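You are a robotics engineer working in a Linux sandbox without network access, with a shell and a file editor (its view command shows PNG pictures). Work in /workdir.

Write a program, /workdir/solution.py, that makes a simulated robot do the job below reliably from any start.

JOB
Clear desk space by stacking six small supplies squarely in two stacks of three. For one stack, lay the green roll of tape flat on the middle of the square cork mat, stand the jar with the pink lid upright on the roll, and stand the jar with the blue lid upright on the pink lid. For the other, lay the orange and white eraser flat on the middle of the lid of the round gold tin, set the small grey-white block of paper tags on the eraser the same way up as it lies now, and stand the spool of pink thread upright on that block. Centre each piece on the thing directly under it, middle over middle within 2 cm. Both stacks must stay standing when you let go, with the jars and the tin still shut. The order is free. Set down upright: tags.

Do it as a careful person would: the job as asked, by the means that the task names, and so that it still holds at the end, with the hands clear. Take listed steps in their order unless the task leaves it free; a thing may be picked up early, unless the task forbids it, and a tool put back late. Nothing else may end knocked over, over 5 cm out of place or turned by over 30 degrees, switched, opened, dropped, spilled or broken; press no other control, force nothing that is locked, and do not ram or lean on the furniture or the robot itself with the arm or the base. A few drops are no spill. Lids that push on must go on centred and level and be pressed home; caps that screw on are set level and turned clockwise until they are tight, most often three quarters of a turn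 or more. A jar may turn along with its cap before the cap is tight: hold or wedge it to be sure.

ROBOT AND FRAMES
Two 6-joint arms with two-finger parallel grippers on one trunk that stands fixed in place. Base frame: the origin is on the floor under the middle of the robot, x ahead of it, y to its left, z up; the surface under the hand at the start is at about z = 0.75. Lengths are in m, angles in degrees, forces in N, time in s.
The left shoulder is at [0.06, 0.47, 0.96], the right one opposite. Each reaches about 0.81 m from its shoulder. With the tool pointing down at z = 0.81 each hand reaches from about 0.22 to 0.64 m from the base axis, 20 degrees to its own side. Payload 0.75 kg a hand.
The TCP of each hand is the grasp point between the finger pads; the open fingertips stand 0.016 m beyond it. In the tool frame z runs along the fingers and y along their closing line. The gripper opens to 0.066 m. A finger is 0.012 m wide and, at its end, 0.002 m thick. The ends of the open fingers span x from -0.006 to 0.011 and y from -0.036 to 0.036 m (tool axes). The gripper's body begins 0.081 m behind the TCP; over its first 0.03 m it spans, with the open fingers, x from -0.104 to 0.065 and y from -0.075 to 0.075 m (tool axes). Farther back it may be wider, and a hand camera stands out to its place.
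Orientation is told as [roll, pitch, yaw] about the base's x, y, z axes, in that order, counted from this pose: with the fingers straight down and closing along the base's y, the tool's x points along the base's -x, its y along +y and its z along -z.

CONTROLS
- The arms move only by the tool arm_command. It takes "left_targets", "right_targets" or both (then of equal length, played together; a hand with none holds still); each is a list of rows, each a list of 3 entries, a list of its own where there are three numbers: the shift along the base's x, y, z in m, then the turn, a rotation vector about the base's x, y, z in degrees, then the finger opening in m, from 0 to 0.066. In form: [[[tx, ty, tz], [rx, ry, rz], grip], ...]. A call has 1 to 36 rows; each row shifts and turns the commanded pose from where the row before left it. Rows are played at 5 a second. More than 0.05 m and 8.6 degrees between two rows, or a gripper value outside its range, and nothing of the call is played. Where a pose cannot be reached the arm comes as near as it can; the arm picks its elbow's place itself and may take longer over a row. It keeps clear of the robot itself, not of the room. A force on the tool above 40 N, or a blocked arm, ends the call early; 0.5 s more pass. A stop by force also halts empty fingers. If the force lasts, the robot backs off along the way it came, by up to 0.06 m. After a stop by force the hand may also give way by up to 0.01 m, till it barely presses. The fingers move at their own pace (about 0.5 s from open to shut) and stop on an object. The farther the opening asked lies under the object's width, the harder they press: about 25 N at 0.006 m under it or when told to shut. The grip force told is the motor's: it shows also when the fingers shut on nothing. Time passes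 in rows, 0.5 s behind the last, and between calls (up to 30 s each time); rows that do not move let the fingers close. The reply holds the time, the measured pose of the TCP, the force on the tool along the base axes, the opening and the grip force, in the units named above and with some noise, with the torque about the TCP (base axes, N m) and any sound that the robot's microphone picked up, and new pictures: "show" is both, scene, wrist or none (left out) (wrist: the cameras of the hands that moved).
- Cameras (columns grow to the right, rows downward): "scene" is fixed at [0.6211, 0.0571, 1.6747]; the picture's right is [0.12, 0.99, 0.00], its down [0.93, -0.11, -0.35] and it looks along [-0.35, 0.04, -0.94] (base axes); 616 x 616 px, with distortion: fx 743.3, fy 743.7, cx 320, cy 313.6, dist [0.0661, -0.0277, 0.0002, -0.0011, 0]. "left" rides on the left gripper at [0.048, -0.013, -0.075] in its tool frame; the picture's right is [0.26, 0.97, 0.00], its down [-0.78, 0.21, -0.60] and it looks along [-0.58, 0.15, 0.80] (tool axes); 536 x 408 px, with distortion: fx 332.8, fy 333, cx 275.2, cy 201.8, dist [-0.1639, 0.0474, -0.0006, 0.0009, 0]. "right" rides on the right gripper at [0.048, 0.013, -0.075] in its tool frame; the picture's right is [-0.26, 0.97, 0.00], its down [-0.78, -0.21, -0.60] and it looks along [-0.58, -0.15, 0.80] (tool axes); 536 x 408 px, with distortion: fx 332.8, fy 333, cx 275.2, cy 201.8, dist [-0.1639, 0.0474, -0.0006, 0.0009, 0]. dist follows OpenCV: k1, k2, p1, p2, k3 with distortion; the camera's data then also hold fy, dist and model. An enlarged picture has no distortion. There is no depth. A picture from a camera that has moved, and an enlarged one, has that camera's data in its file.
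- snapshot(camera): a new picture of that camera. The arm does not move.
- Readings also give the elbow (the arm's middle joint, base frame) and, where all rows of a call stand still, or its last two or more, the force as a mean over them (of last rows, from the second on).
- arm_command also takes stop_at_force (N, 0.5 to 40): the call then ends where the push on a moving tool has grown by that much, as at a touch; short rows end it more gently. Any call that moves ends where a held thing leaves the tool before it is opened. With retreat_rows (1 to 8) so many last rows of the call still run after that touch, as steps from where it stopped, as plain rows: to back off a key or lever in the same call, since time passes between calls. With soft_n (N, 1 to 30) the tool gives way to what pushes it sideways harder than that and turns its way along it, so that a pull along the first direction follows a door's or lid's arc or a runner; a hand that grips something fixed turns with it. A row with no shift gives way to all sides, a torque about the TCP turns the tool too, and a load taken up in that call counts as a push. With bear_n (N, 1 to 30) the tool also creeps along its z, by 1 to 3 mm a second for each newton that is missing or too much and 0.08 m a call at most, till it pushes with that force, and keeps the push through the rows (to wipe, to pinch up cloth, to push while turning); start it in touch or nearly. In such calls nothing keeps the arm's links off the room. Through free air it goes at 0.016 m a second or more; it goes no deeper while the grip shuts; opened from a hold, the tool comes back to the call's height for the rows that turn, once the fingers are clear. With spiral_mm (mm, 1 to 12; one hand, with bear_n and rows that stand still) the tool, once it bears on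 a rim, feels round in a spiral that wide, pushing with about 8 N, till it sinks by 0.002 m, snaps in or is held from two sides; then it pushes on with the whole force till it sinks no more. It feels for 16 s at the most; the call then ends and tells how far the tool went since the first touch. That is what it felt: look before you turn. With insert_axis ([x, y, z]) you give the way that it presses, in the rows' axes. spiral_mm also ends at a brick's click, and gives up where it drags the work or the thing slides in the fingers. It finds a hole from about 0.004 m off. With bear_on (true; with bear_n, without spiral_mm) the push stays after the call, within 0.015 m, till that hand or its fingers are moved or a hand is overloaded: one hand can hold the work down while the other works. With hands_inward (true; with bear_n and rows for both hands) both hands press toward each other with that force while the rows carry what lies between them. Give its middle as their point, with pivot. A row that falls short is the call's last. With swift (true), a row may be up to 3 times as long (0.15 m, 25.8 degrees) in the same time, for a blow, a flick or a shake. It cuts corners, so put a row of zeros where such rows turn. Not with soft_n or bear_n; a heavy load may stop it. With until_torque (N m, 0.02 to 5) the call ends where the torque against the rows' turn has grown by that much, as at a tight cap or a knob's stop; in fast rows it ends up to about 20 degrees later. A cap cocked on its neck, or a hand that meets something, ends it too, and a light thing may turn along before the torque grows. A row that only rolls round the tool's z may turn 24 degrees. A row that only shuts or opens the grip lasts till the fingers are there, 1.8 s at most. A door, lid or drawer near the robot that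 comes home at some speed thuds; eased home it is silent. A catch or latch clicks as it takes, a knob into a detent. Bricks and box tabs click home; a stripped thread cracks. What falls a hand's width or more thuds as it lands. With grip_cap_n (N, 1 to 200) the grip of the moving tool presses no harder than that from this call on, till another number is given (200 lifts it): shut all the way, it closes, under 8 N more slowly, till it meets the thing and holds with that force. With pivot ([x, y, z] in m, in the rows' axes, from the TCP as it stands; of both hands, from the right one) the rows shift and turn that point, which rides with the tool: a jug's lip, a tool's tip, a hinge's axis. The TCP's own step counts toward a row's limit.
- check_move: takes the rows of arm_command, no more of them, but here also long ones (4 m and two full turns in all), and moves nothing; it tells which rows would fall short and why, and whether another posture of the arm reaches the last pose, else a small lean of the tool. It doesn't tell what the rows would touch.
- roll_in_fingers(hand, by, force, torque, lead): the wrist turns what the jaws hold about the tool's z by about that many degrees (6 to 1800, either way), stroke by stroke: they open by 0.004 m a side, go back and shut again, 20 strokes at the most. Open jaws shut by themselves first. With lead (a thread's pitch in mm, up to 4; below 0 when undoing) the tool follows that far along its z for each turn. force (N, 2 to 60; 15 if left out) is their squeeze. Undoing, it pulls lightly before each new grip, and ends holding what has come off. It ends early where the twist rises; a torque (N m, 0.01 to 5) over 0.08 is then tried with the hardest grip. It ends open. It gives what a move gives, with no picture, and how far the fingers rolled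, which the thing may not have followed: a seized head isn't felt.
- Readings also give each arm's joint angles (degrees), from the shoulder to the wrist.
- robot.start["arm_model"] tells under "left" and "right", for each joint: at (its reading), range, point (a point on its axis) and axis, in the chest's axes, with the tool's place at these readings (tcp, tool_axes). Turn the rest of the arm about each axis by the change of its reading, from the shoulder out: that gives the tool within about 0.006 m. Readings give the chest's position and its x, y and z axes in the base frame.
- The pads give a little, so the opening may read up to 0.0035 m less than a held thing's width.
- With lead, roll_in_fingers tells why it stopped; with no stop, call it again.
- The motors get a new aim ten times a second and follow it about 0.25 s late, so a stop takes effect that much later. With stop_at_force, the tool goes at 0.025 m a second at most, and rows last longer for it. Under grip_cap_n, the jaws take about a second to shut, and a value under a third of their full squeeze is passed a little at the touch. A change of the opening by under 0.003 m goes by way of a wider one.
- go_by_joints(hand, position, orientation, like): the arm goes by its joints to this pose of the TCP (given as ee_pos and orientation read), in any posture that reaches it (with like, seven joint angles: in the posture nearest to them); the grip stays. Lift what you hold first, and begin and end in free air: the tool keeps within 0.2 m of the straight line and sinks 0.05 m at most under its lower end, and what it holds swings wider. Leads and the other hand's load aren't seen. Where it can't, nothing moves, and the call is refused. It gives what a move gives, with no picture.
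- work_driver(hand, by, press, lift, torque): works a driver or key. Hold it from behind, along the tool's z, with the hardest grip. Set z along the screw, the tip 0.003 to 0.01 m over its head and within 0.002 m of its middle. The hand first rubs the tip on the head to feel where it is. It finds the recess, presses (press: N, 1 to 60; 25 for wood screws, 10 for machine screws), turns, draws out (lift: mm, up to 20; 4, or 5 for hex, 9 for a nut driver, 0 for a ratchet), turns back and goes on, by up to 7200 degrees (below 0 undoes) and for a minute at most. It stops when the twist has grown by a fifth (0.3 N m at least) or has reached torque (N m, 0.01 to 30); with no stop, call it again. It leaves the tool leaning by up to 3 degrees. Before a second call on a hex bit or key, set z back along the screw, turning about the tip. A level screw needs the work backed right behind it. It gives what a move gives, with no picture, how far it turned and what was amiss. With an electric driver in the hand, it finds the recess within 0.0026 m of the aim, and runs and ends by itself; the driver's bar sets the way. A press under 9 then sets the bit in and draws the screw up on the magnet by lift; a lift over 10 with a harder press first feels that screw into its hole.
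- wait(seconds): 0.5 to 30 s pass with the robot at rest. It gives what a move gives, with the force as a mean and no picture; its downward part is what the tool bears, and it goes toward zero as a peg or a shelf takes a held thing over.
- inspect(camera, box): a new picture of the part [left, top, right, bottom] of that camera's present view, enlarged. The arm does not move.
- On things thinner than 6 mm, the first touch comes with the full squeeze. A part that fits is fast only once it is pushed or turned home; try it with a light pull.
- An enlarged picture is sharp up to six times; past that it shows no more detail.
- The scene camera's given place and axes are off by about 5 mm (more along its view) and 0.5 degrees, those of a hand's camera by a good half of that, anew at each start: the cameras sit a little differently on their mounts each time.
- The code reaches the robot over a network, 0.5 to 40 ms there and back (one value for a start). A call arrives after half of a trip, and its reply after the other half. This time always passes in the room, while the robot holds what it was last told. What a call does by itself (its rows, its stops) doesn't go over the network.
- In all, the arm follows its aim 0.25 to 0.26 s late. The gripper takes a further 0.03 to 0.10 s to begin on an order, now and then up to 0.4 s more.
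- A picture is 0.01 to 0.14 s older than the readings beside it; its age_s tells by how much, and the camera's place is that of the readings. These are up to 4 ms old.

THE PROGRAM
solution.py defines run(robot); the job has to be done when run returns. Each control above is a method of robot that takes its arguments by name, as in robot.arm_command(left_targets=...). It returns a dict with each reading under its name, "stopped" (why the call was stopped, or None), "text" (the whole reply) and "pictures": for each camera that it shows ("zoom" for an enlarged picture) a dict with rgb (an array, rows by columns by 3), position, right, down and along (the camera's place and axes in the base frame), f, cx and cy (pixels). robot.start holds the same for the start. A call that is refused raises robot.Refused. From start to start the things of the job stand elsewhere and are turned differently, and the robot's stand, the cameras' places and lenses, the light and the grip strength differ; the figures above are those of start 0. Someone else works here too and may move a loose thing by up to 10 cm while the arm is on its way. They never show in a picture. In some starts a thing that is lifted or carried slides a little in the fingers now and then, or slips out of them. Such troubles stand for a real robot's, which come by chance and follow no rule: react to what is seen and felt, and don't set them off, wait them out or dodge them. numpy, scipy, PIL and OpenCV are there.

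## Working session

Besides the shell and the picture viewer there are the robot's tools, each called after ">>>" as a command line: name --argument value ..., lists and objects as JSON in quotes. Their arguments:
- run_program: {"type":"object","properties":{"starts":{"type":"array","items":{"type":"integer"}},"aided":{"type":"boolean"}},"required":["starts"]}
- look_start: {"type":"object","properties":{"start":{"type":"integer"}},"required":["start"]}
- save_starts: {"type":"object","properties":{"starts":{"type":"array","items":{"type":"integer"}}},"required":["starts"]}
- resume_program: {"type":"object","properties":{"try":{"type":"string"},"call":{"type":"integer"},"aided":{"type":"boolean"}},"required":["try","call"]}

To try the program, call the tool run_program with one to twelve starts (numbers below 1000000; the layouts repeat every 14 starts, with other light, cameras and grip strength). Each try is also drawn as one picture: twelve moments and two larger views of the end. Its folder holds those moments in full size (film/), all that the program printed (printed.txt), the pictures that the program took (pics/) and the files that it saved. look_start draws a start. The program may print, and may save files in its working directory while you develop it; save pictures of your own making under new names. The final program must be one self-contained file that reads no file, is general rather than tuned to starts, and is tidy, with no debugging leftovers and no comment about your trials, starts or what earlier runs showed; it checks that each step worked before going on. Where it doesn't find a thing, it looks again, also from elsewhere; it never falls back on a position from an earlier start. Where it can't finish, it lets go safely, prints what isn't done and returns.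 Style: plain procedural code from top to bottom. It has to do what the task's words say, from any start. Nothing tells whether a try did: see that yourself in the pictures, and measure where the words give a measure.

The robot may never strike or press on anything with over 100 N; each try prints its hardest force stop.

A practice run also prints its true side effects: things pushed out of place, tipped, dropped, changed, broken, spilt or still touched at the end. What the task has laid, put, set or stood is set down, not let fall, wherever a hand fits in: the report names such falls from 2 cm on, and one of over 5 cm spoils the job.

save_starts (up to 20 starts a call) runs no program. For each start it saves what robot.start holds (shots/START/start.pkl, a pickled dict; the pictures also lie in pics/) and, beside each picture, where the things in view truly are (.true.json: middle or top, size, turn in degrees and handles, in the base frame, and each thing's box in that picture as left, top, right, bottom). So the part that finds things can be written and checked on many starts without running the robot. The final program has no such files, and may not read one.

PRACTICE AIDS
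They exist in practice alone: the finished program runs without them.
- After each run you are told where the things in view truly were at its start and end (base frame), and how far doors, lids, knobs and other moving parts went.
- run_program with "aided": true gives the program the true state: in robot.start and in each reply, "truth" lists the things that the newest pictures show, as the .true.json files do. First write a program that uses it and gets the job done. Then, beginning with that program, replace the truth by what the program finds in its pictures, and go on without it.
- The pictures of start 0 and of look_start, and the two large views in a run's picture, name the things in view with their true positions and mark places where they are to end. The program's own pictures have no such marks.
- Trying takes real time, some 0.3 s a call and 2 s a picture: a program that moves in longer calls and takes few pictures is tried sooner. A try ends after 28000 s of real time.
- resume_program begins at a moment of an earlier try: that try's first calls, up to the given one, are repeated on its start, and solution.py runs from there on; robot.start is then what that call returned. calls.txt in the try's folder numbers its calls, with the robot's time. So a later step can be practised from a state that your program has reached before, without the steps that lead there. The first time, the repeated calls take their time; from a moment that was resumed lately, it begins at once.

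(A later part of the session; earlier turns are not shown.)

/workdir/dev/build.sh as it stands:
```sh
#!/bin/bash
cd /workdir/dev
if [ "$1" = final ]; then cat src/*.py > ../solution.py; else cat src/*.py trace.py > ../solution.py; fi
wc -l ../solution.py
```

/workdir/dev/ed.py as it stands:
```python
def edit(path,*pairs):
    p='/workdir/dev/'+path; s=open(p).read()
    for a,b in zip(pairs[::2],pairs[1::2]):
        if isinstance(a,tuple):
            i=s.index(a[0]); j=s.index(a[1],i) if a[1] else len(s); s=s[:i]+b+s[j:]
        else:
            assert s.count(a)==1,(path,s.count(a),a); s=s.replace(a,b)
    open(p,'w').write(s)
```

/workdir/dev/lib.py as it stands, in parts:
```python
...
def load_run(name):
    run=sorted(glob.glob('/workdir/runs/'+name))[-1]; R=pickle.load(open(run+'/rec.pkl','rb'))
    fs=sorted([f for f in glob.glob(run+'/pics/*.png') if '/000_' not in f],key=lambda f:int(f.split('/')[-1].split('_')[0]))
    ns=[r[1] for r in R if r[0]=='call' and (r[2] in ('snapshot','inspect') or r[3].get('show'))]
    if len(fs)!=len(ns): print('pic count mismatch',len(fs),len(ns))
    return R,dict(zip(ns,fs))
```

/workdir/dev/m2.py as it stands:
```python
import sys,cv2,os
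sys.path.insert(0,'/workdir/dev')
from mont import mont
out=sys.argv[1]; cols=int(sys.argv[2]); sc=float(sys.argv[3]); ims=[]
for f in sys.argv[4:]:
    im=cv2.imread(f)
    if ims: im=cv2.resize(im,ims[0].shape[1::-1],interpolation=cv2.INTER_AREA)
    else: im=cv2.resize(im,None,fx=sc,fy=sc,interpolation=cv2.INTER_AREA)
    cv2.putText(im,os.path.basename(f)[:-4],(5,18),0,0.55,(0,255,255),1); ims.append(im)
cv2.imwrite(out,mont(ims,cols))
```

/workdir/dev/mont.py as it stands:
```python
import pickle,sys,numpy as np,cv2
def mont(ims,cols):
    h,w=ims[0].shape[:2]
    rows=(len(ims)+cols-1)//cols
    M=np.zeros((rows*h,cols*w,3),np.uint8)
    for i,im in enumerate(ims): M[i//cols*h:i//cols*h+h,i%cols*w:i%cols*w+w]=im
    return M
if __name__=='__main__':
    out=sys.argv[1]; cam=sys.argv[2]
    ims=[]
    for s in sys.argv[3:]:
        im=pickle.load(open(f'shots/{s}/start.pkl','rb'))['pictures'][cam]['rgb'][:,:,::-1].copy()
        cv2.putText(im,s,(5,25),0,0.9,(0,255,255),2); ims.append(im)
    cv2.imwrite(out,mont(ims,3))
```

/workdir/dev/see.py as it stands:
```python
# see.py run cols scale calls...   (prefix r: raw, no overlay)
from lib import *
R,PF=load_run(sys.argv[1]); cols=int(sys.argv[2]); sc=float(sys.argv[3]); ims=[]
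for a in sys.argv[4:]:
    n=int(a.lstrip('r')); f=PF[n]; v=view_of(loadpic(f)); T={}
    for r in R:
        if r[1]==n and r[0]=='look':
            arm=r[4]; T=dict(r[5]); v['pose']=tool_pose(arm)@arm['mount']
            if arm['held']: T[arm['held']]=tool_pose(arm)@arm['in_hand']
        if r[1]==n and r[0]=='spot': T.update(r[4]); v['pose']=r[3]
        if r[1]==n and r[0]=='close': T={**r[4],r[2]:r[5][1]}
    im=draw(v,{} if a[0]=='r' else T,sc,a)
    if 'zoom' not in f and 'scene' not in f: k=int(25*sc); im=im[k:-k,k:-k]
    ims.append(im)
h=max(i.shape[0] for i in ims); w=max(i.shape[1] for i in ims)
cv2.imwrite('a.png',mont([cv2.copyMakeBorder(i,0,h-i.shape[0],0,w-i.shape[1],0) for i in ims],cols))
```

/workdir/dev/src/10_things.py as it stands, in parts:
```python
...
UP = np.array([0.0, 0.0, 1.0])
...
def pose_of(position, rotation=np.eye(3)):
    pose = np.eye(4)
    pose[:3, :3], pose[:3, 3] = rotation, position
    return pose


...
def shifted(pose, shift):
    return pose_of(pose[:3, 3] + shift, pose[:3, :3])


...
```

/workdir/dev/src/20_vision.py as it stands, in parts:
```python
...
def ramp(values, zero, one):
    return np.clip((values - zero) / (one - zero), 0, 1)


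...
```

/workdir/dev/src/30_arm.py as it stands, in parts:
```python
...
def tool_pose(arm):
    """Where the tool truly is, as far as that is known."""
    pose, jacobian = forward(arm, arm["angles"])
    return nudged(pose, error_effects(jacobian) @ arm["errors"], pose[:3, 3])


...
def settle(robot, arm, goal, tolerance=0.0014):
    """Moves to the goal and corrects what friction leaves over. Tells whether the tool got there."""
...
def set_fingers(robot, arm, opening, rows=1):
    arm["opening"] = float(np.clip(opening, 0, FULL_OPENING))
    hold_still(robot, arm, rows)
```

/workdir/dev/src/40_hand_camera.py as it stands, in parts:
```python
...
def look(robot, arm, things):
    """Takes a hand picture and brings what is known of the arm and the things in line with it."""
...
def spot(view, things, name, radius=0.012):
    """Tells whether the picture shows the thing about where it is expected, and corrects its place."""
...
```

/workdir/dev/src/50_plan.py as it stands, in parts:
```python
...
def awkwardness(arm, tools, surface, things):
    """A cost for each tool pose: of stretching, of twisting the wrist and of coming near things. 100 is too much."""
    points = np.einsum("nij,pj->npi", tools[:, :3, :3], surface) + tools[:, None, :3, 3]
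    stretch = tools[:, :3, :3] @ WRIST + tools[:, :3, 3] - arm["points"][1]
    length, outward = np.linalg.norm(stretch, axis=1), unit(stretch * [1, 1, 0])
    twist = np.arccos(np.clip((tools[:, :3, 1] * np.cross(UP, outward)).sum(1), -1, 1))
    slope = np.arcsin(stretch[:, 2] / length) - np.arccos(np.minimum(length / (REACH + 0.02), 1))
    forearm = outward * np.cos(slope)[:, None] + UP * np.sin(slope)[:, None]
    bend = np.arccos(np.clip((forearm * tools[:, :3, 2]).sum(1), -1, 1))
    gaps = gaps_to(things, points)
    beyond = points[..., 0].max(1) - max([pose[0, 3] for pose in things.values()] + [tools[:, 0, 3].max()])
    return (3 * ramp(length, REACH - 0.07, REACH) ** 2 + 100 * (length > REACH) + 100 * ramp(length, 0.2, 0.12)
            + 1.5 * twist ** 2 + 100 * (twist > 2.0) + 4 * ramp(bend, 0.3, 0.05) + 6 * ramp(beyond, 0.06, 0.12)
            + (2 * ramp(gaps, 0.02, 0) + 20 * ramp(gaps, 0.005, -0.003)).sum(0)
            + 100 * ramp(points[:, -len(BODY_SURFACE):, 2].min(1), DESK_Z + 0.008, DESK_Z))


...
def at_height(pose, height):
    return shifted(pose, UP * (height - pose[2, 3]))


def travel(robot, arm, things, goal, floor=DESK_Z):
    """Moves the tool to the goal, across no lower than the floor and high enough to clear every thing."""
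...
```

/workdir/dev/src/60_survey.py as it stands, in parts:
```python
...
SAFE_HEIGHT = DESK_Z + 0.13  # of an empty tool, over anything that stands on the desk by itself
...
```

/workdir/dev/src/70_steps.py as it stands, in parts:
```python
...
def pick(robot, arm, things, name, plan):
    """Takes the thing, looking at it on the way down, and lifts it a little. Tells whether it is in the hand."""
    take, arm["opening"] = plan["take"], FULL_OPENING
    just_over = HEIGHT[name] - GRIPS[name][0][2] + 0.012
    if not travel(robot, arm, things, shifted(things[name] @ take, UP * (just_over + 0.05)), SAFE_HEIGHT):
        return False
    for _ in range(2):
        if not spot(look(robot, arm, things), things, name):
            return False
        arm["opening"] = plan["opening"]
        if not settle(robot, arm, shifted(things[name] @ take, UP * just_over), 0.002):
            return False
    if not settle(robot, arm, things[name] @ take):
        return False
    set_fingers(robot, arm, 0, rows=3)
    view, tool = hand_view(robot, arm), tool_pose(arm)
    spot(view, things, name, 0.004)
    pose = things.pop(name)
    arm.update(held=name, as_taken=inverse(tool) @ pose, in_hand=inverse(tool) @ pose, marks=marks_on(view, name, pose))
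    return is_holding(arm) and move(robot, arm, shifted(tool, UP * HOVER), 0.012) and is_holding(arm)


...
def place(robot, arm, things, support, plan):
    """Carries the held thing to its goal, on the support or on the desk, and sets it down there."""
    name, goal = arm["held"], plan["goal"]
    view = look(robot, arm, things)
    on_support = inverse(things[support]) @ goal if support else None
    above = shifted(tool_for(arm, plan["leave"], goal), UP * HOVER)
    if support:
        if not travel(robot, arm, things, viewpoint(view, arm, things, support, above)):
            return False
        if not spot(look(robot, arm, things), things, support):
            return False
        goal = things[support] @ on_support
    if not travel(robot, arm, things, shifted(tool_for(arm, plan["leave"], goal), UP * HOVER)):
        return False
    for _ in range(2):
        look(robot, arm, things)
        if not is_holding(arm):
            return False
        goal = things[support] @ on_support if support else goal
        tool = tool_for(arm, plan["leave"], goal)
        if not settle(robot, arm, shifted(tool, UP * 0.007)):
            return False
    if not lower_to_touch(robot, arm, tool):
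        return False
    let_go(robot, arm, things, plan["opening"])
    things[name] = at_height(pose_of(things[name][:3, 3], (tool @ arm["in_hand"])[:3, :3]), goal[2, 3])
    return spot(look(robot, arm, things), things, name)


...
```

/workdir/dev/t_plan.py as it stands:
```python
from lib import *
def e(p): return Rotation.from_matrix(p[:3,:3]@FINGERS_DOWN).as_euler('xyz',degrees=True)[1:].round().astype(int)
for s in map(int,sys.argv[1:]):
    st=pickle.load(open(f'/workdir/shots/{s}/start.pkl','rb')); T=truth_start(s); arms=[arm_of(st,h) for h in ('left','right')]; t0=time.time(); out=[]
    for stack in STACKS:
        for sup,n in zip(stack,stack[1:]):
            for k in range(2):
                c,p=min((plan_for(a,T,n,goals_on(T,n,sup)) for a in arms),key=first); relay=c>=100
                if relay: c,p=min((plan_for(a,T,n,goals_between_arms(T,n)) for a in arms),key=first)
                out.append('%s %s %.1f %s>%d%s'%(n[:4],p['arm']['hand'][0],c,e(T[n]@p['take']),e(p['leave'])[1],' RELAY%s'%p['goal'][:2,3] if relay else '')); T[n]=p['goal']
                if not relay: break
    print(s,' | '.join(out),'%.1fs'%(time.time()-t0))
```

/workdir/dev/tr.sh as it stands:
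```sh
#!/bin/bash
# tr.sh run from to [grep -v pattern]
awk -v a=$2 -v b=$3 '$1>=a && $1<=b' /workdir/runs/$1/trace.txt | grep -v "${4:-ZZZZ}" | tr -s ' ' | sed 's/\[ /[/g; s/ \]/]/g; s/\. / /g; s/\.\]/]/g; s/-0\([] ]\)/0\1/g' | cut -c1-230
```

```bash
cd /workdir/dev; ./tr.sh 006_start0 4 23 ' mv '; ./tr.sh 006_start0 168 178; echo; ./tr.sh 006_start1 152 161; echo;  ./tr.sh 006_start3 122 131; grep -h REPLY ../runs/006*/trace.txt | cut -c1-300
```

```text
 4 11.1 SURVEY
 6 11.1 close_up blue jar 0.91 [413.9 19.2 750][0 0 0]
 7 11.1 close_up pink jar 0.92 [513.1 17.7 750][0 0 0]
 8 11.1 close_up tape 0.99 [417.5 294.6 750][0 0 0]
 9 11.1 close_up mat 0.93 [477.3 167.2 750][0 0 2.5]
 10 11.1 close_up spool 0.87 [365.5 166 750][0 0 0]
 11 11.1 close_up tags 0.95 [387.8 -97.9 750][0 0 89.7]
 12 11.1 close_up eraser 0.78 [293.5 -9.6 750][0 0 -90.5]
 13 11.1 close_up tin 0.89 [483.5 -132.5 750][0 0 0]
 13 11.1 SURVEY missing []
 13 11.1 TRANSFER tape
 13 11.1 plan left tape 1.5 [403.1 275.1 771.7][0 0 -45] [462.9 147.7 777.2][0 0 -45]
 13 11.1 plan right tape 207.4 [398.5 309.7 771.7][0 0 60] [458.4 182.3 777.2][0 0 60]
 15 26.8 LOOK l corr [3.7 -7.5 0.9][-3 2.5 -0.7] blue:0.98[0.2 -0.7] pink:0.85[0.6 0.3] tape:0.97[-0.4 0.5] mat:0.84[0 -0.3] spoo:0.93[-0.3 0] tin:0.67[-0.4 0] 0.6s
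 17 31.1 LOOK l corr [0.1 -0.9 0.7][0.1 0 0.1] blue:0.97[0 -0.6] pink:0.87[0.2 -0.4] mat:0.99[-0.1 0.2] spoo:0.95[-0.3 -0.7] tags:0.87[0.3 0.6] eras:0.68[0 0.6] tin:0.71[0.3 0.3] 0.4s
 20 35.7 LOOK l corr [0 1.3 -1.4][0.5 -0.2 0.2] pink:0.10[0 0] tape:0.98[0.7 0.1] mat:0.41[-0.6 -0.4] 0.6s
 20 35.7 spot tape True 0.98 1.00 [0 0 0][0 0 0]
 22 39.0 LOOK l corr [-0.4 0 1.3][-0.3 -0.1 -0.1] tape:0.00[0 0] mat:0.82[0.3 -0.3] 0.5s
 22 39.0 spot tape False 0.00 0.81 [0 0 0][0 0 0]
 22 39.0 pick FAILED
 22 39.0 TRANSFER tape FAILED [-59.1 128.8 0]
 22 39.0 SURVEY
168 267.4 mv r [484.9 -133.6 817.7][0.2 -20.1 57.2] miss [0.6 0 2][0.3 0 0.1] F [-13.8, -9.6, 3.0] 
169 268.1 mv r [484.9 -133.6 817.7][0.2 -20.1 57.2] miss [0.8 0.5 2.1][-0.1 -0.4 0] F [-6.5, -5.6, 7.0] 
169 268.1 lower_to_touch ok
170 269.3 fingers 26.0 -> 26.0 0.1 [485.4 -133.1 816][-0.2 -20 57.4]
171 270.4 fingers 42.0 -> 42.0 0.1 [485.3 -133.1 815.8][-0.1 -20 57.4]
172 272.2 mv r [485.7 -133.1 854.8][-0.2 -20.2 57.4] miss [-0.3 -0.7 0.4][-0.1 0 -0.1] F [-1.3, -1.0, -8.9] 
173 272.9 LOOK r corr [-0.1 -0.1 0.2][0 0 0] tin:0.92[-0.3 -0.1] eras:0.88[0.5 -0.1] tags:0.92[-0.7 -0.7] 0.6s
173 272.9 spot tags True 0.94 0.96 [-0.1 -0.1 0][0 0 0]
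173 272.9 place ok
173 272.9 TRANSFER tags ok [-0.3 -0.2 12]
173 272.9 TRANSFER spool
173 272.9 plan left spool 104.6 [364.2 166.5 789][0 -20 -45] [485.7 -131.2 858.5][0 -20 -60]
173 272.9 plan right spool 4.9 [362.1 161.1 788.3][0 -40 60] [483.5 -136.8 857.8][0 -40 60]
174 274.8 mv r [485.4 -133.8 880][-0.3 -20.2 57.3] miss [0.8 0.1 0.8][-0.1 -0.1 0] F [0.0, -1.5, -8.8] 
175 278.9 mv r [362.1 161.1 880][0 -40 60] miss [1 -2.2 -4.2][-0.5 0.4 0] F [-12.0, -27.2, 1.5] 
176 279.6 mv r [362.1 161.1 871.3][0 -40 60] miss [-1.1 0.6 -0.9][0.2 0.1 0] F [3.0, 5.9, 6.2] 
177 280.3 LOOK r corr [-0.8 1.4 0.6][-0.1 0.2 0.2] mat:0.82[0.1 0.7] tape:0.92[0 -0.9] 0.4s
177 280.3 spot spool False 1.00 0.18 [0 0 0][0 0 0]
177 280.3 pick FAILED
177 280.3 TRANSFER spool FAILED [-121.3 297.9 -45.5]
177 280.3 SURVEY
178 282.4 mv r [359.7 163.2 950][0.5 -39.8 60] miss [-0.4 0.7 -3.6][-0.4 -0.1 0.2] F [-12.6, -27.3, -4.9] 

152 250.8 mv r [446.1 -80.1 819.6][-0.2 -20.3 59.9] miss [1.3 0.4 1.8][0.3 -0.1 -0.5] F [1.6, -0.5, 8.3] 
153 251.6 mv r [446.1 -80.1 819.3][-0.2 -20.3 59.9] miss [1.3 1.2 1.5][0.5 -0.4 -0.2] F [3.6, 2.9, 9.2] 
153 251.6 lower_to_touch ok
154 253.4 fingers 25.8 -> 25.8 0.1 [447.2 -78.4 821.2][-0.1 -21 59.5]
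155 254.3 fingers 42.0 -> 41.8 0.1 [447.5 -78.8 821.2][-0.2 -20.9 59.5]
156 255.8 mv r [447.4 -78.9 855.8][-0.3 -20.9 59.7] miss [0.9 3.5 2.5][0.4 -0.4 0] F [0.3, -0.9, -8.9] 
157 256.6 LOOK r corr [-0.4 -0.5 0.1][-0.1 0.1 0.1] tin:0.91[-0.2 -0.5] eras:0.00[0 0] tags:0.90[-0.6 -1] 0.6s
157 256.6 spot tags True 0.90 0.80 [-0.2 -0.2 0][0 0 -0.1]
157 256.6 place ok
157 256.6 TRANSFER tags ok [0.8 0.3 12]
157 256.6 TRANSFER spool
157 256.6 plan left spool 3.0 [298.7 224.9 788.3][0 -40 -45] [444.9 -74.2 857.8][0 -40 -60]
157 256.6 plan right spool 103.8 [302.3 220.2 789][0 -20 75] [447.1 -79.7 858.5][0 -20 60]
158 259.1 mv r [448 -75.7 950][-0.4 -21.4 59.8] miss [-0.9 -0.4 2.8][0.2 -0.1 0] F [-0.8, -0.1, -9.0] 
159 265.1 mv r [280 -530 1050][0 0 0] miss [1.2 0.9 2.4][-0.2 -1 0.2] F [-0.9, 1.7, -9.3] 
160 269.5 mv l [298.7 224.9 880][0 -40 -45] miss [-1.7 1.5 0.3][0 0.3 0] F [-8.8, 7.8, 3.1] 
161 270.3 !! REPLY None | left hand out of reach, approached as far as the arm can: row 1 (row 1: the arm can't take that pose from this posture; short by 0.01 m and 1.0 degrees) / left joints allow a turn about the tool's z of: [
161 270.3 mv l [298.7 224.9 871.3][0 -40 -45] miss [-1.2 1.5 9.3][-0.1 0.2 0] F [-7.2, 6.9, 1.3] STOPPED
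161 270.3 pick FAILED
161 270.3 TRANSFER spool FAILED [-145.1 300 -45.5]
161 270.3 SURVEY

122 197.1 fingers 26.1 -> 25.9 0.0 [436.4 -67.3 804.6][0.4 -41.5 -59.9]
123 198.1 fingers 32.0 -> 32.0 0.1 [437 -66.8 804.6][0.8 -41.4 -60.3]
124 199.4 mv l [436.6 -67.2 832.1][0.5 -41.5 -60] miss [-1.6 1.7 -3.2][0.8 0.2 -0.3] F [1.4, -1.3, -9.3] 
125 200.1 LOOK l corr [-0.1 0.7 -0.2][-0.1 0 0] tin:0.71[0 0] eras:0.51[0.3 -0.9] 0.3s
125 200.1 spot eraser True 0.52 1.00 [0.1 -0.2 0][0 0 0]
125 200.1 place ok
125 200.1 TRANSFER eraser ok [2.2 -2.3 33.5]
125 200.1 TRANSFER tags
125 200.1 plan left tags 5.4 [300.5 18 775.9][0 -30 -90.2] [442.7 -78.5 821.4][0 -30 -60]
125 200.1 plan right tags 6.0 [300.5 18.3 774.7][0 0 89.8] [442.5 -78.2 820.2][0 0 120]
126 201.8 mv l [435 -64.8 880][0.8 -40.8 -60.6] miss [-0.1 -0.2 -0.1][0.2 0 0.1] F [0.2, 1.9, -9.0] 
127 204.1 mv l [300.5 18 880][0 -30 -90.2] miss [0 -2.3 2][-0.3 0 -0.2] F [10.2, -14.4, -5.9] 
128 205.1 mv l [300.5 18 852.9][0 -30 -90.2] miss [-1.5 -0.6 1.9][-0.4 -0.1 -0.7] F [1.9, -3.1, 6.1] 
129 205.8 LOOK l corr [-0.3 -0.4 0.3][0.1 0.2 0.3] tags:1.00[0.3 0.4] tin:0.53[-0.3 -0.1] eras:0.35[0 0] 0.5s
129 205.8 spot tags True 1.00 0.46 [0 0.1 0][0 0 0.1]
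130 208.3 mv l [300.7 18.5 802.9][0 -30 -89.5] miss [0.8 -0.7 0.8][-0.3 -0.1 -0.3] F [1.8, -3.0, 5.9] 
131 209.0 LOOK l corr [0 0 0][0 0 0] tags:0.00[0 0] 0.4s
131 209.0 spot tags False 0.00 0.91 [0 0 0][0 0 0]
131 209.0 pick FAILED
131 209.0 TRANSFER tags FAILED [-143.5 96.5 -33.5]
131 209.0 SURVEY
161 270.3 !! REPLY None | left hand out of reach, approached as far as the arm can: row 1 (row 1: the arm can't take that pose from this posture; short by 0.01 m and 1.0 degrees) / left joints allow a turn about the tool's z of: [270.0, -170.0]
169 282.3 !! REPLY None | left hand out of reach, approached as far as the arm can: row 1 (row 1: the arm can't take that pose from this posture; short by 0.011 m and 1.0 degrees) / left joints allow a turn about the tool's z of: [310.0, -200.0]
177 294.4 !! REPLY None | left hand out of reach, approached as far as the arm can: row 1 (row 1: the arm can't take that pose from this posture; short by 0.008 m and 1.0 degrees) / left joints allow a turn about the tool's z of: [300.0, -220.0]
```

```bash
cd /workdir/dev; ./tr.sh 006_start0 23 36 ' mv ' | grep close_up; ./tr.sh 006_start3 131 145 ' mv ' | grep close_up; python3 - <<'E'
from lib import *
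R,PF=load_run('006_start1')
for r in R:
    if r[0]=='call' and r[1] in (160,161): print(r[4]['left_joint angles'], r[3]['left_targets'][-1]); t=r[4]['text']
print(t[:900])
E
python3 see.py 006_start0 3 0.8 20 22 177; cp a.png b.png; python3 see.py 006_start3 3 0.8 125 129 131; python3 m2.py a.png 1 1 b.png a.png
```

```text
 26 45.7 close_up blue jar 0.94 [413.8 19.2 750][0 0 0]
 27 45.7 close_up pink jar 0.94 [513.1 17.7 750][0 0 0]
 28 45.7 close_up tape 0.01 [420.4 306.1 750][0 0 0]
 29 45.7 close_up tape 1.00 [470.1 297.5 750][0 0 0]
 30 45.7 close_up mat 0.93 [477.3 167.2 750][0 0 2.5]
 31 45.7 close_up spool 0.87 [365.6 165.9 750][0 0 0]
 32 45.7 close_up tags 0.98 [387.8 -97.9 750][0 0 89.8]
 33 45.7 close_up eraser 0.78 [293.5 -9.7 750][0 0 -90.5]
 34 45.7 close_up tin 0.91 [483.5 -132.5 750][0 0 -0.1]
135 217.9 close_up blue jar 0.81 [455.7 218.8 854][0 0 -0.1]
136 217.9 close_up spool 0.94 [282.7 75.5 750][0 0 0]
137 217.9 close_up tags 0.04 [291.3 2 750][0 0 91.4]
138 217.9 close_up tags 0.94 [293.1 -48.1 750][0 0 92.5]
139 217.9 close_up eraser 0.83 [444.2 -83.5 783.5][0 0 -59.8]
[45.4, -10.0, 0.0, 150.1, -22.2, 1.7, 26.3] [[0.000859253989967057, -0.002100089092069435, -0.0006509299479465769], [-0.21659443521064556, -0.3501914717375492, -0.2306328992162201], 0.066]
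[45.4, -9.9, 0.0, 150.1, -23.3, 1.7, 27.4] [[0.0009754567126145641, 5.4277700458960076e-05, -0.00885182120316752], [-0.2749195219902065, -0.7299691677536259, 0.0692720578865413], 0.066]
time_s: 270.3
left_ee_pos: [0.2885, 0.2417, 0.8786]
left_orientation: [-2.6, -38.3, -40.2]
left_contact_force: [-7.2, 6.9, 1.3]
left_ft_torque: [0.12, 0.15, 0.08]
left_grip_width: 0.066
left_grip_force: 0.2
left_joint angles: [45.4, -9.9, 0.0, 150.1, -23.3, 1.7, 27.4]
left_elbow: [0.0651, 0.465, 1.266]
left hand out of reach, approached as far as the arm can: row 1 (row 1: the arm can't take that pose from this posture; short by 0.01 m and 1.0 degrees)
right_ee_pos: [0.2607, -0.52, 1.0546]
right_orientation: [0.2, -2.7, -3.4]
right_contact_force: [1.6, 1.3, -5.7]
right_ft_torque: [-0.1, -0.29, -0.04]
right_grip_width: 0.0418
right_grip_force: 0.1
right_joint angles: [-14.7, -30.7, 0.0, 119.6, 0.8, 88.6, -11.3]
right_elbow: [-0.0391, -0.444, 1.2481]
left joints allow a turn about the tool's z of: [270.0, -170.0]
chest position: [0.0001, -0.0001, 0.9602]
chest axes: [[1.0, 0.0, 0.0], [0.0,
```

View /workdir/dev/a.png

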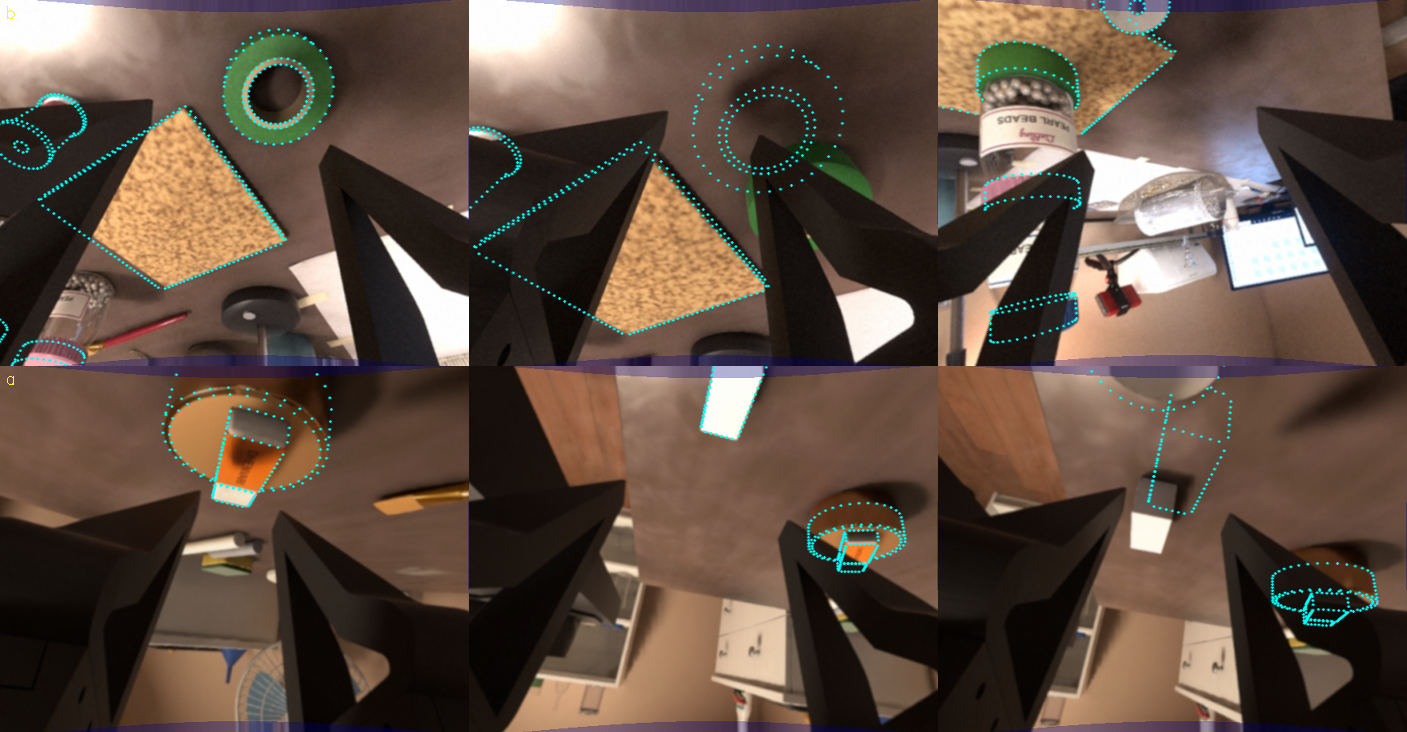

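```bash
cd /workdir/dev; ls ../runs/006_start0 ../runs; grep -h HELD ../runs/006*/trace.txt | sed 's/.*HELD//; s/ [0-9.]*s$//' | tr -s ' ' | sort | uniq -c | sort -rn | head -20; python3 - <<'E'
from ed import edit
edit('src/50_plan.py',
'''    bend = np.arccos(np.clip((forearm * tools[:, :3, 2]).sum(1), -1, 1))
''','''    bend = (np.cross(forearm, tools[:, :3, 2]) * np.cross(UP, outward)).sum(1)
''','4 * ramp(bend, 0.3, 0.05)','3 * ramp(bend, 0.4, 0.17) + 100 * (bend < 0.17)')
edit('src/70_steps.py',
'''    if not travel(robot, arm, things, shifted(things[name] @ take, UP * (just_over + 0.05)), SAFE_HEIGHT):
''','''    backed_off = shifted(things[name] @ take @ pose_of(-0.06 * UP), UP * just_over)
    if not travel(robot, arm, things, backed_off, SAFE_HEIGHT):
''',
('    for _ in range(2):\n        if not spot','    set_fingers(robot, arm, 0'),'''    for rise, tolerance in ((just_over, 0.002), (0, 0.0014), (0, 0.002)):
        if not spot(look(robot, arm, things), things, name):
            return False
        goal, arm["opening"] = shifted(things[name] @ take, UP * rise), plan["opening"]
        if not rise and not settle(robot, arm, at_height(goal, tool_pose(arm)[2, 3]), 0.002):
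            return False
        if not settle(robot, arm, goal, tolerance):
            return False
''',
'''    return spot(look(robot, arm, things), things, name)''','''    travel(robot, arm, things, tool_pose(arm) @ pose_of(-0.02 * UP))
    return spot(look(robot, arm, things), things, name)''')
E
python3 t_plan.py 0 1 2 3 4 5 6 7 8 9 10 11 12 13; ./build.sh
```

```text
../runs:
002_start9
003_start0
003_start4
003_start6
005_start9
006_start0
006_start1
006_start2
006_start3

../runs/006_start0:
calls.txt
film
film.png
pics
printed.txt
rec.pkl
solution.py
trace.txt
     70  [0. 0. 0.][0. 0. 0.]
      3  [0.2 0. 0. ][0. 1. 0.]
      3  [0. 0. 2.][0. 0. 0.]
      3  [0. 0. 2.6][0. 0. 0.]
      3  [ 0.5 -0. 2.1][-0. -1.4 -0. ]
      2  [0.6 0. 1.2][0. 0. 0.]
      1  [0.6 0. 2. ][0. 0. 0.]
      1  [0. 0. 0.6][0. 0. 0.]
      1  [-0.5 0. -3.4][ 0. 9.3 -0. ]
      1  [ 0.8 0. -1.4][ 0. 1.4 -0. ]
0 tape l 1.6 [  0 -51]>-45 | pink l 2.1 [-30 -45]>-60 | blue l 1.3 [-20 -45]>-60 | eras r 7.5 [-10  90]>60 | tags r 3.6 [-20  90]>60 | spoo r 6.2 [-40  58]>0 2.4s
1 tape l 1.6 [  0 -20]>-45 | pink l 3.0 [-30 -30]>0 | blue l 2.1 [-20 -60]>-60 | eras r 6.6 [-10  90]>60 | tags r 2.3 [-20  90]>60 | spoo l 5.9 [-30  19]>-60 2.7s
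2 tape l 1.6 [  0 -47]>-60 | pink l 2.5 [-30 -45]>0 | blue l 2.3 [-20 -30]>-60 | eras r 6.8 [ 0 90]>90 | tags r 3.3 [ 0 90]>90 | spoo r 0.8 [-20  70]>60 3.2s
3 tape l 1.6 [  0 -20]>-45 | pink l 3.0 [-30 -30]>0 | blue l 2.1 [-20 -60]>-60 | eras l 22.1 [-30 -90]>-60 | tags r 5.5 [ 0 90]>120 | spoo r 0.8 [-20  66]>60 2.8s
4 tape l 2.1 [  0 -31]>-60 | pink l 3.0 [-30 -45]>-45 | blue l 1.5 [-30 -60]>-45 | eras r 7.7 [ 0 90]>60 | tags r 3.8 [-10  90]>60 | spoo r 1.0 [-20  65]>60 2.3s
5 tape l 2.1 [  0 -43]>-60 | pink l 3.0 [-30 -45]>-45 | blue l 1.5 [-30 -60]>-45 | eras r 6.8 [ 0 90]>60 | tags r 3.9 [-10  90]>60 | spoo r 1.1 [-20  63]>60 2.2s
6 tape l 1.6 [  0 -51]>-45 | pink l 1.9 [-30 -45]>-15 | blue l 1.8 [-30 -30]>-30 | eras r 6.7 [-10  90]>60 | tags r 11.2 [ 0 90]>60 | spoo r 1.5 [-30  64]>45 2.3s
7 tape l 1.4 [  0 -41]>-30 | pink l 1.8 [-20 -60]>-45 | blue l 0.6 [-10 -60]>-60 | eras r 7.9 [-20  90]>60 | tags r 4.1 [-10  90]>60 | spoo l 6.0 [-30  11]>-60 2.3s
8 tape l 1.4 [  0 -31]>-45 | pink l 2.0 [-30 -45]>-60 | blue l 1.3 [-20 -45]>-60 | eras r 8.3 [ 0 90]>60 | tags r 4.0 [-10  90]>60 | spoo r 1.5 [-30  69]>45 2.3s
9 tape l 1.5 [  0 -58]>-60 | pink l 2.2 [-30 -45]>-15 | blue l 1.4 [-30 -60]>-45 | eras r 6.4 [ 0 90]>60 | tags r 3.5 [-10  90]>60 | spoo r 0.9 [-20  64]>60 2.3s
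10 tape l 1.4 [  0 -55]>-45 | pink l 2.0 [-30 -45]>-15 | blue l 1.0 [-20 -45]>-60 | eras r 7.6 [ 0 90]>60 | tags r 3.7 [-10  90]>60 | spoo r 1.5 [-30  73]>45 2.4s
11 tape l 1.4 [  0 -32]>-45 | pink l 2.1 [-30 -45]>-15 | blue l 0.7 [-20 -45]>-45 | eras r 9.3 [ 0 90]>90 | tags r 4.9 [-10  90]>90 | spoo r 1.5 [-30  59]>45 2.5s
12 tape l 1.5 [  0 -59]>-60 | pink l 2.2 [-30 -45]>-15 | blue l 1.5 [-30 -60]>-45 | eras r 6.6 [ 0 90]>60 | tags r 3.0 [-10  90]>60 | spoo r 1.0 [-20  63]>60 2.1s
13 tape l 2.2 [-10 -23]>-45 | pink l 3.1 [-30 -45]>-30 | blue l 1.5 [-30 -45]>-30 | eras r 7.9 [-20  90]>60 | tags r 2.9 [-20  90]>60 | spoo l 0.8 [-20 -48]>-60 RELAY[0.43 0.  ] | spoo r 1.2 [-20  45]>60 2.9s
1207 ../solution.py
```

```bash
cd /workdir/dev; for s in 0 1 2 3; do echo == $s; grep -h "HELD\|TRANSFER.*ok" ../runs/006_start$s/trace.txt | grep -v "HELD \[0. 0. 0.\]" | sed 's/LOOK.*HELD//' | tr -s ' ' | cut -c1-60; done
```

```text
== 0
 62 89.1 TRANSFER tape ok [0.4 0.3 5.5]
 88 132.4 TRANSFER pink jar ok [ 0.1 -0.4 19. ]
112 180.5 TRANSFER blue jar ok [ 1.4 -1.2 79.5]
130 216.7 [0. 0. 2.6][0. 0. 0.] 1.6s
132 219.8 [0. 0. 2.6][0. 0. 0.] 1.7s
134 223.1 [0. 0. 2.6][0. 0. 0.] 2.1s
143 232.9 TRANSFER eraser ok [ 1.6 0.2 33.5]
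173 272.9 TRANSFER tags ok [-0.3 -0.2 12. ]
== 1
 35 66.0 [0. 0. 2.][0. 0. 0.] 2.4s
 37 70.5 [0. 0. 2.][0. 0. 0.] 2.4s
 40 75.5 [0. 0. 2.][0. 0. 0.] 1.7s
 49 85.4 TRANSFER tape ok [ 4. -0.9 5.5]
 74 125.8 TRANSFER pink jar ok [ 2.8 -1. 19. ]
100 172.8 TRANSFER blue jar ok [ 1.7 0.3 79.5]
117 203.3 [ 0.5 -0. 2.1][-0. -1.4 -0. ] 1.6s
119 207.2 [ 0.5 -0. 2.1][-0. -1.4 -0. ] 1.4s
121 210.3 [ 0.5 -0. 2.1][-0. -1.4 -0. ] 1.8s
130 219.7 TRANSFER eraser ok [ 1.2 1.1 33.5]
142 235.8 [0. 0. 0.6][0. 0. 0.] 1.3s
144 240.4 [0.6 0. 2. ][0. 0. 0.] 1.0s
146 243.6 [0.6 0. 1.2][0. 0. 0.] 1.2s
148 246.4 [0.6 0. 1.2][0. 0. 0.] 1.4s
157 256.6 TRANSFER tags ok [ 0.8 0.3 12. ]
== 2
 42 66.6 TRANSFER tape ok [ 1. -1. 5.5]
 68 111.3 TRANSFER pink jar ok [ 0.6 -1.5 19. ]
 92 156.1 TRANSFER blue jar ok [ 1.2 -0.9 79.5]
123 207.1 TRANSFER eraser ok [ 1.1 -0.5 33.5]
149 244.2 TRANSFER tags ok [-0. 1.1 12. ]
176 285.2 TRANSFER spool ok [ 0.1 0.9 24. ]
== 3
 44 71.7 TRANSFER tape ok [2.4 0.7 5.5]
 72 116.9 TRANSFER pink jar ok [ 1.8 -1.4 19. ]
 97 163.7 TRANSFER blue jar ok [ 1.1 -0.7 79.5]
111 185.3 [0.2 0. 0. ][0. 1. 0.] 0.9s
113 187.8 [0.2 0. 0. ][0. 1. 0.] 0.9s
115 190.4 [0.2 0. 0. ][0. 1. 0.] 0.8s
125 200.1 TRANSFER eraser ok [ 2.2 -2.3 33.5]
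152 244.2 [-0.5 0. -3.4][ 0. 9.3 -0. ] 1.0s
154 247.2 [ 0.8 0. -1.4][ 0. 1.4 -0. ] 1.2s
164 259.8 TRANSFER tags ok [ 1.3 -2.7 12. ]
200 322.2 TRANSFER spool ok [-0.8 0.5 24. ]
```

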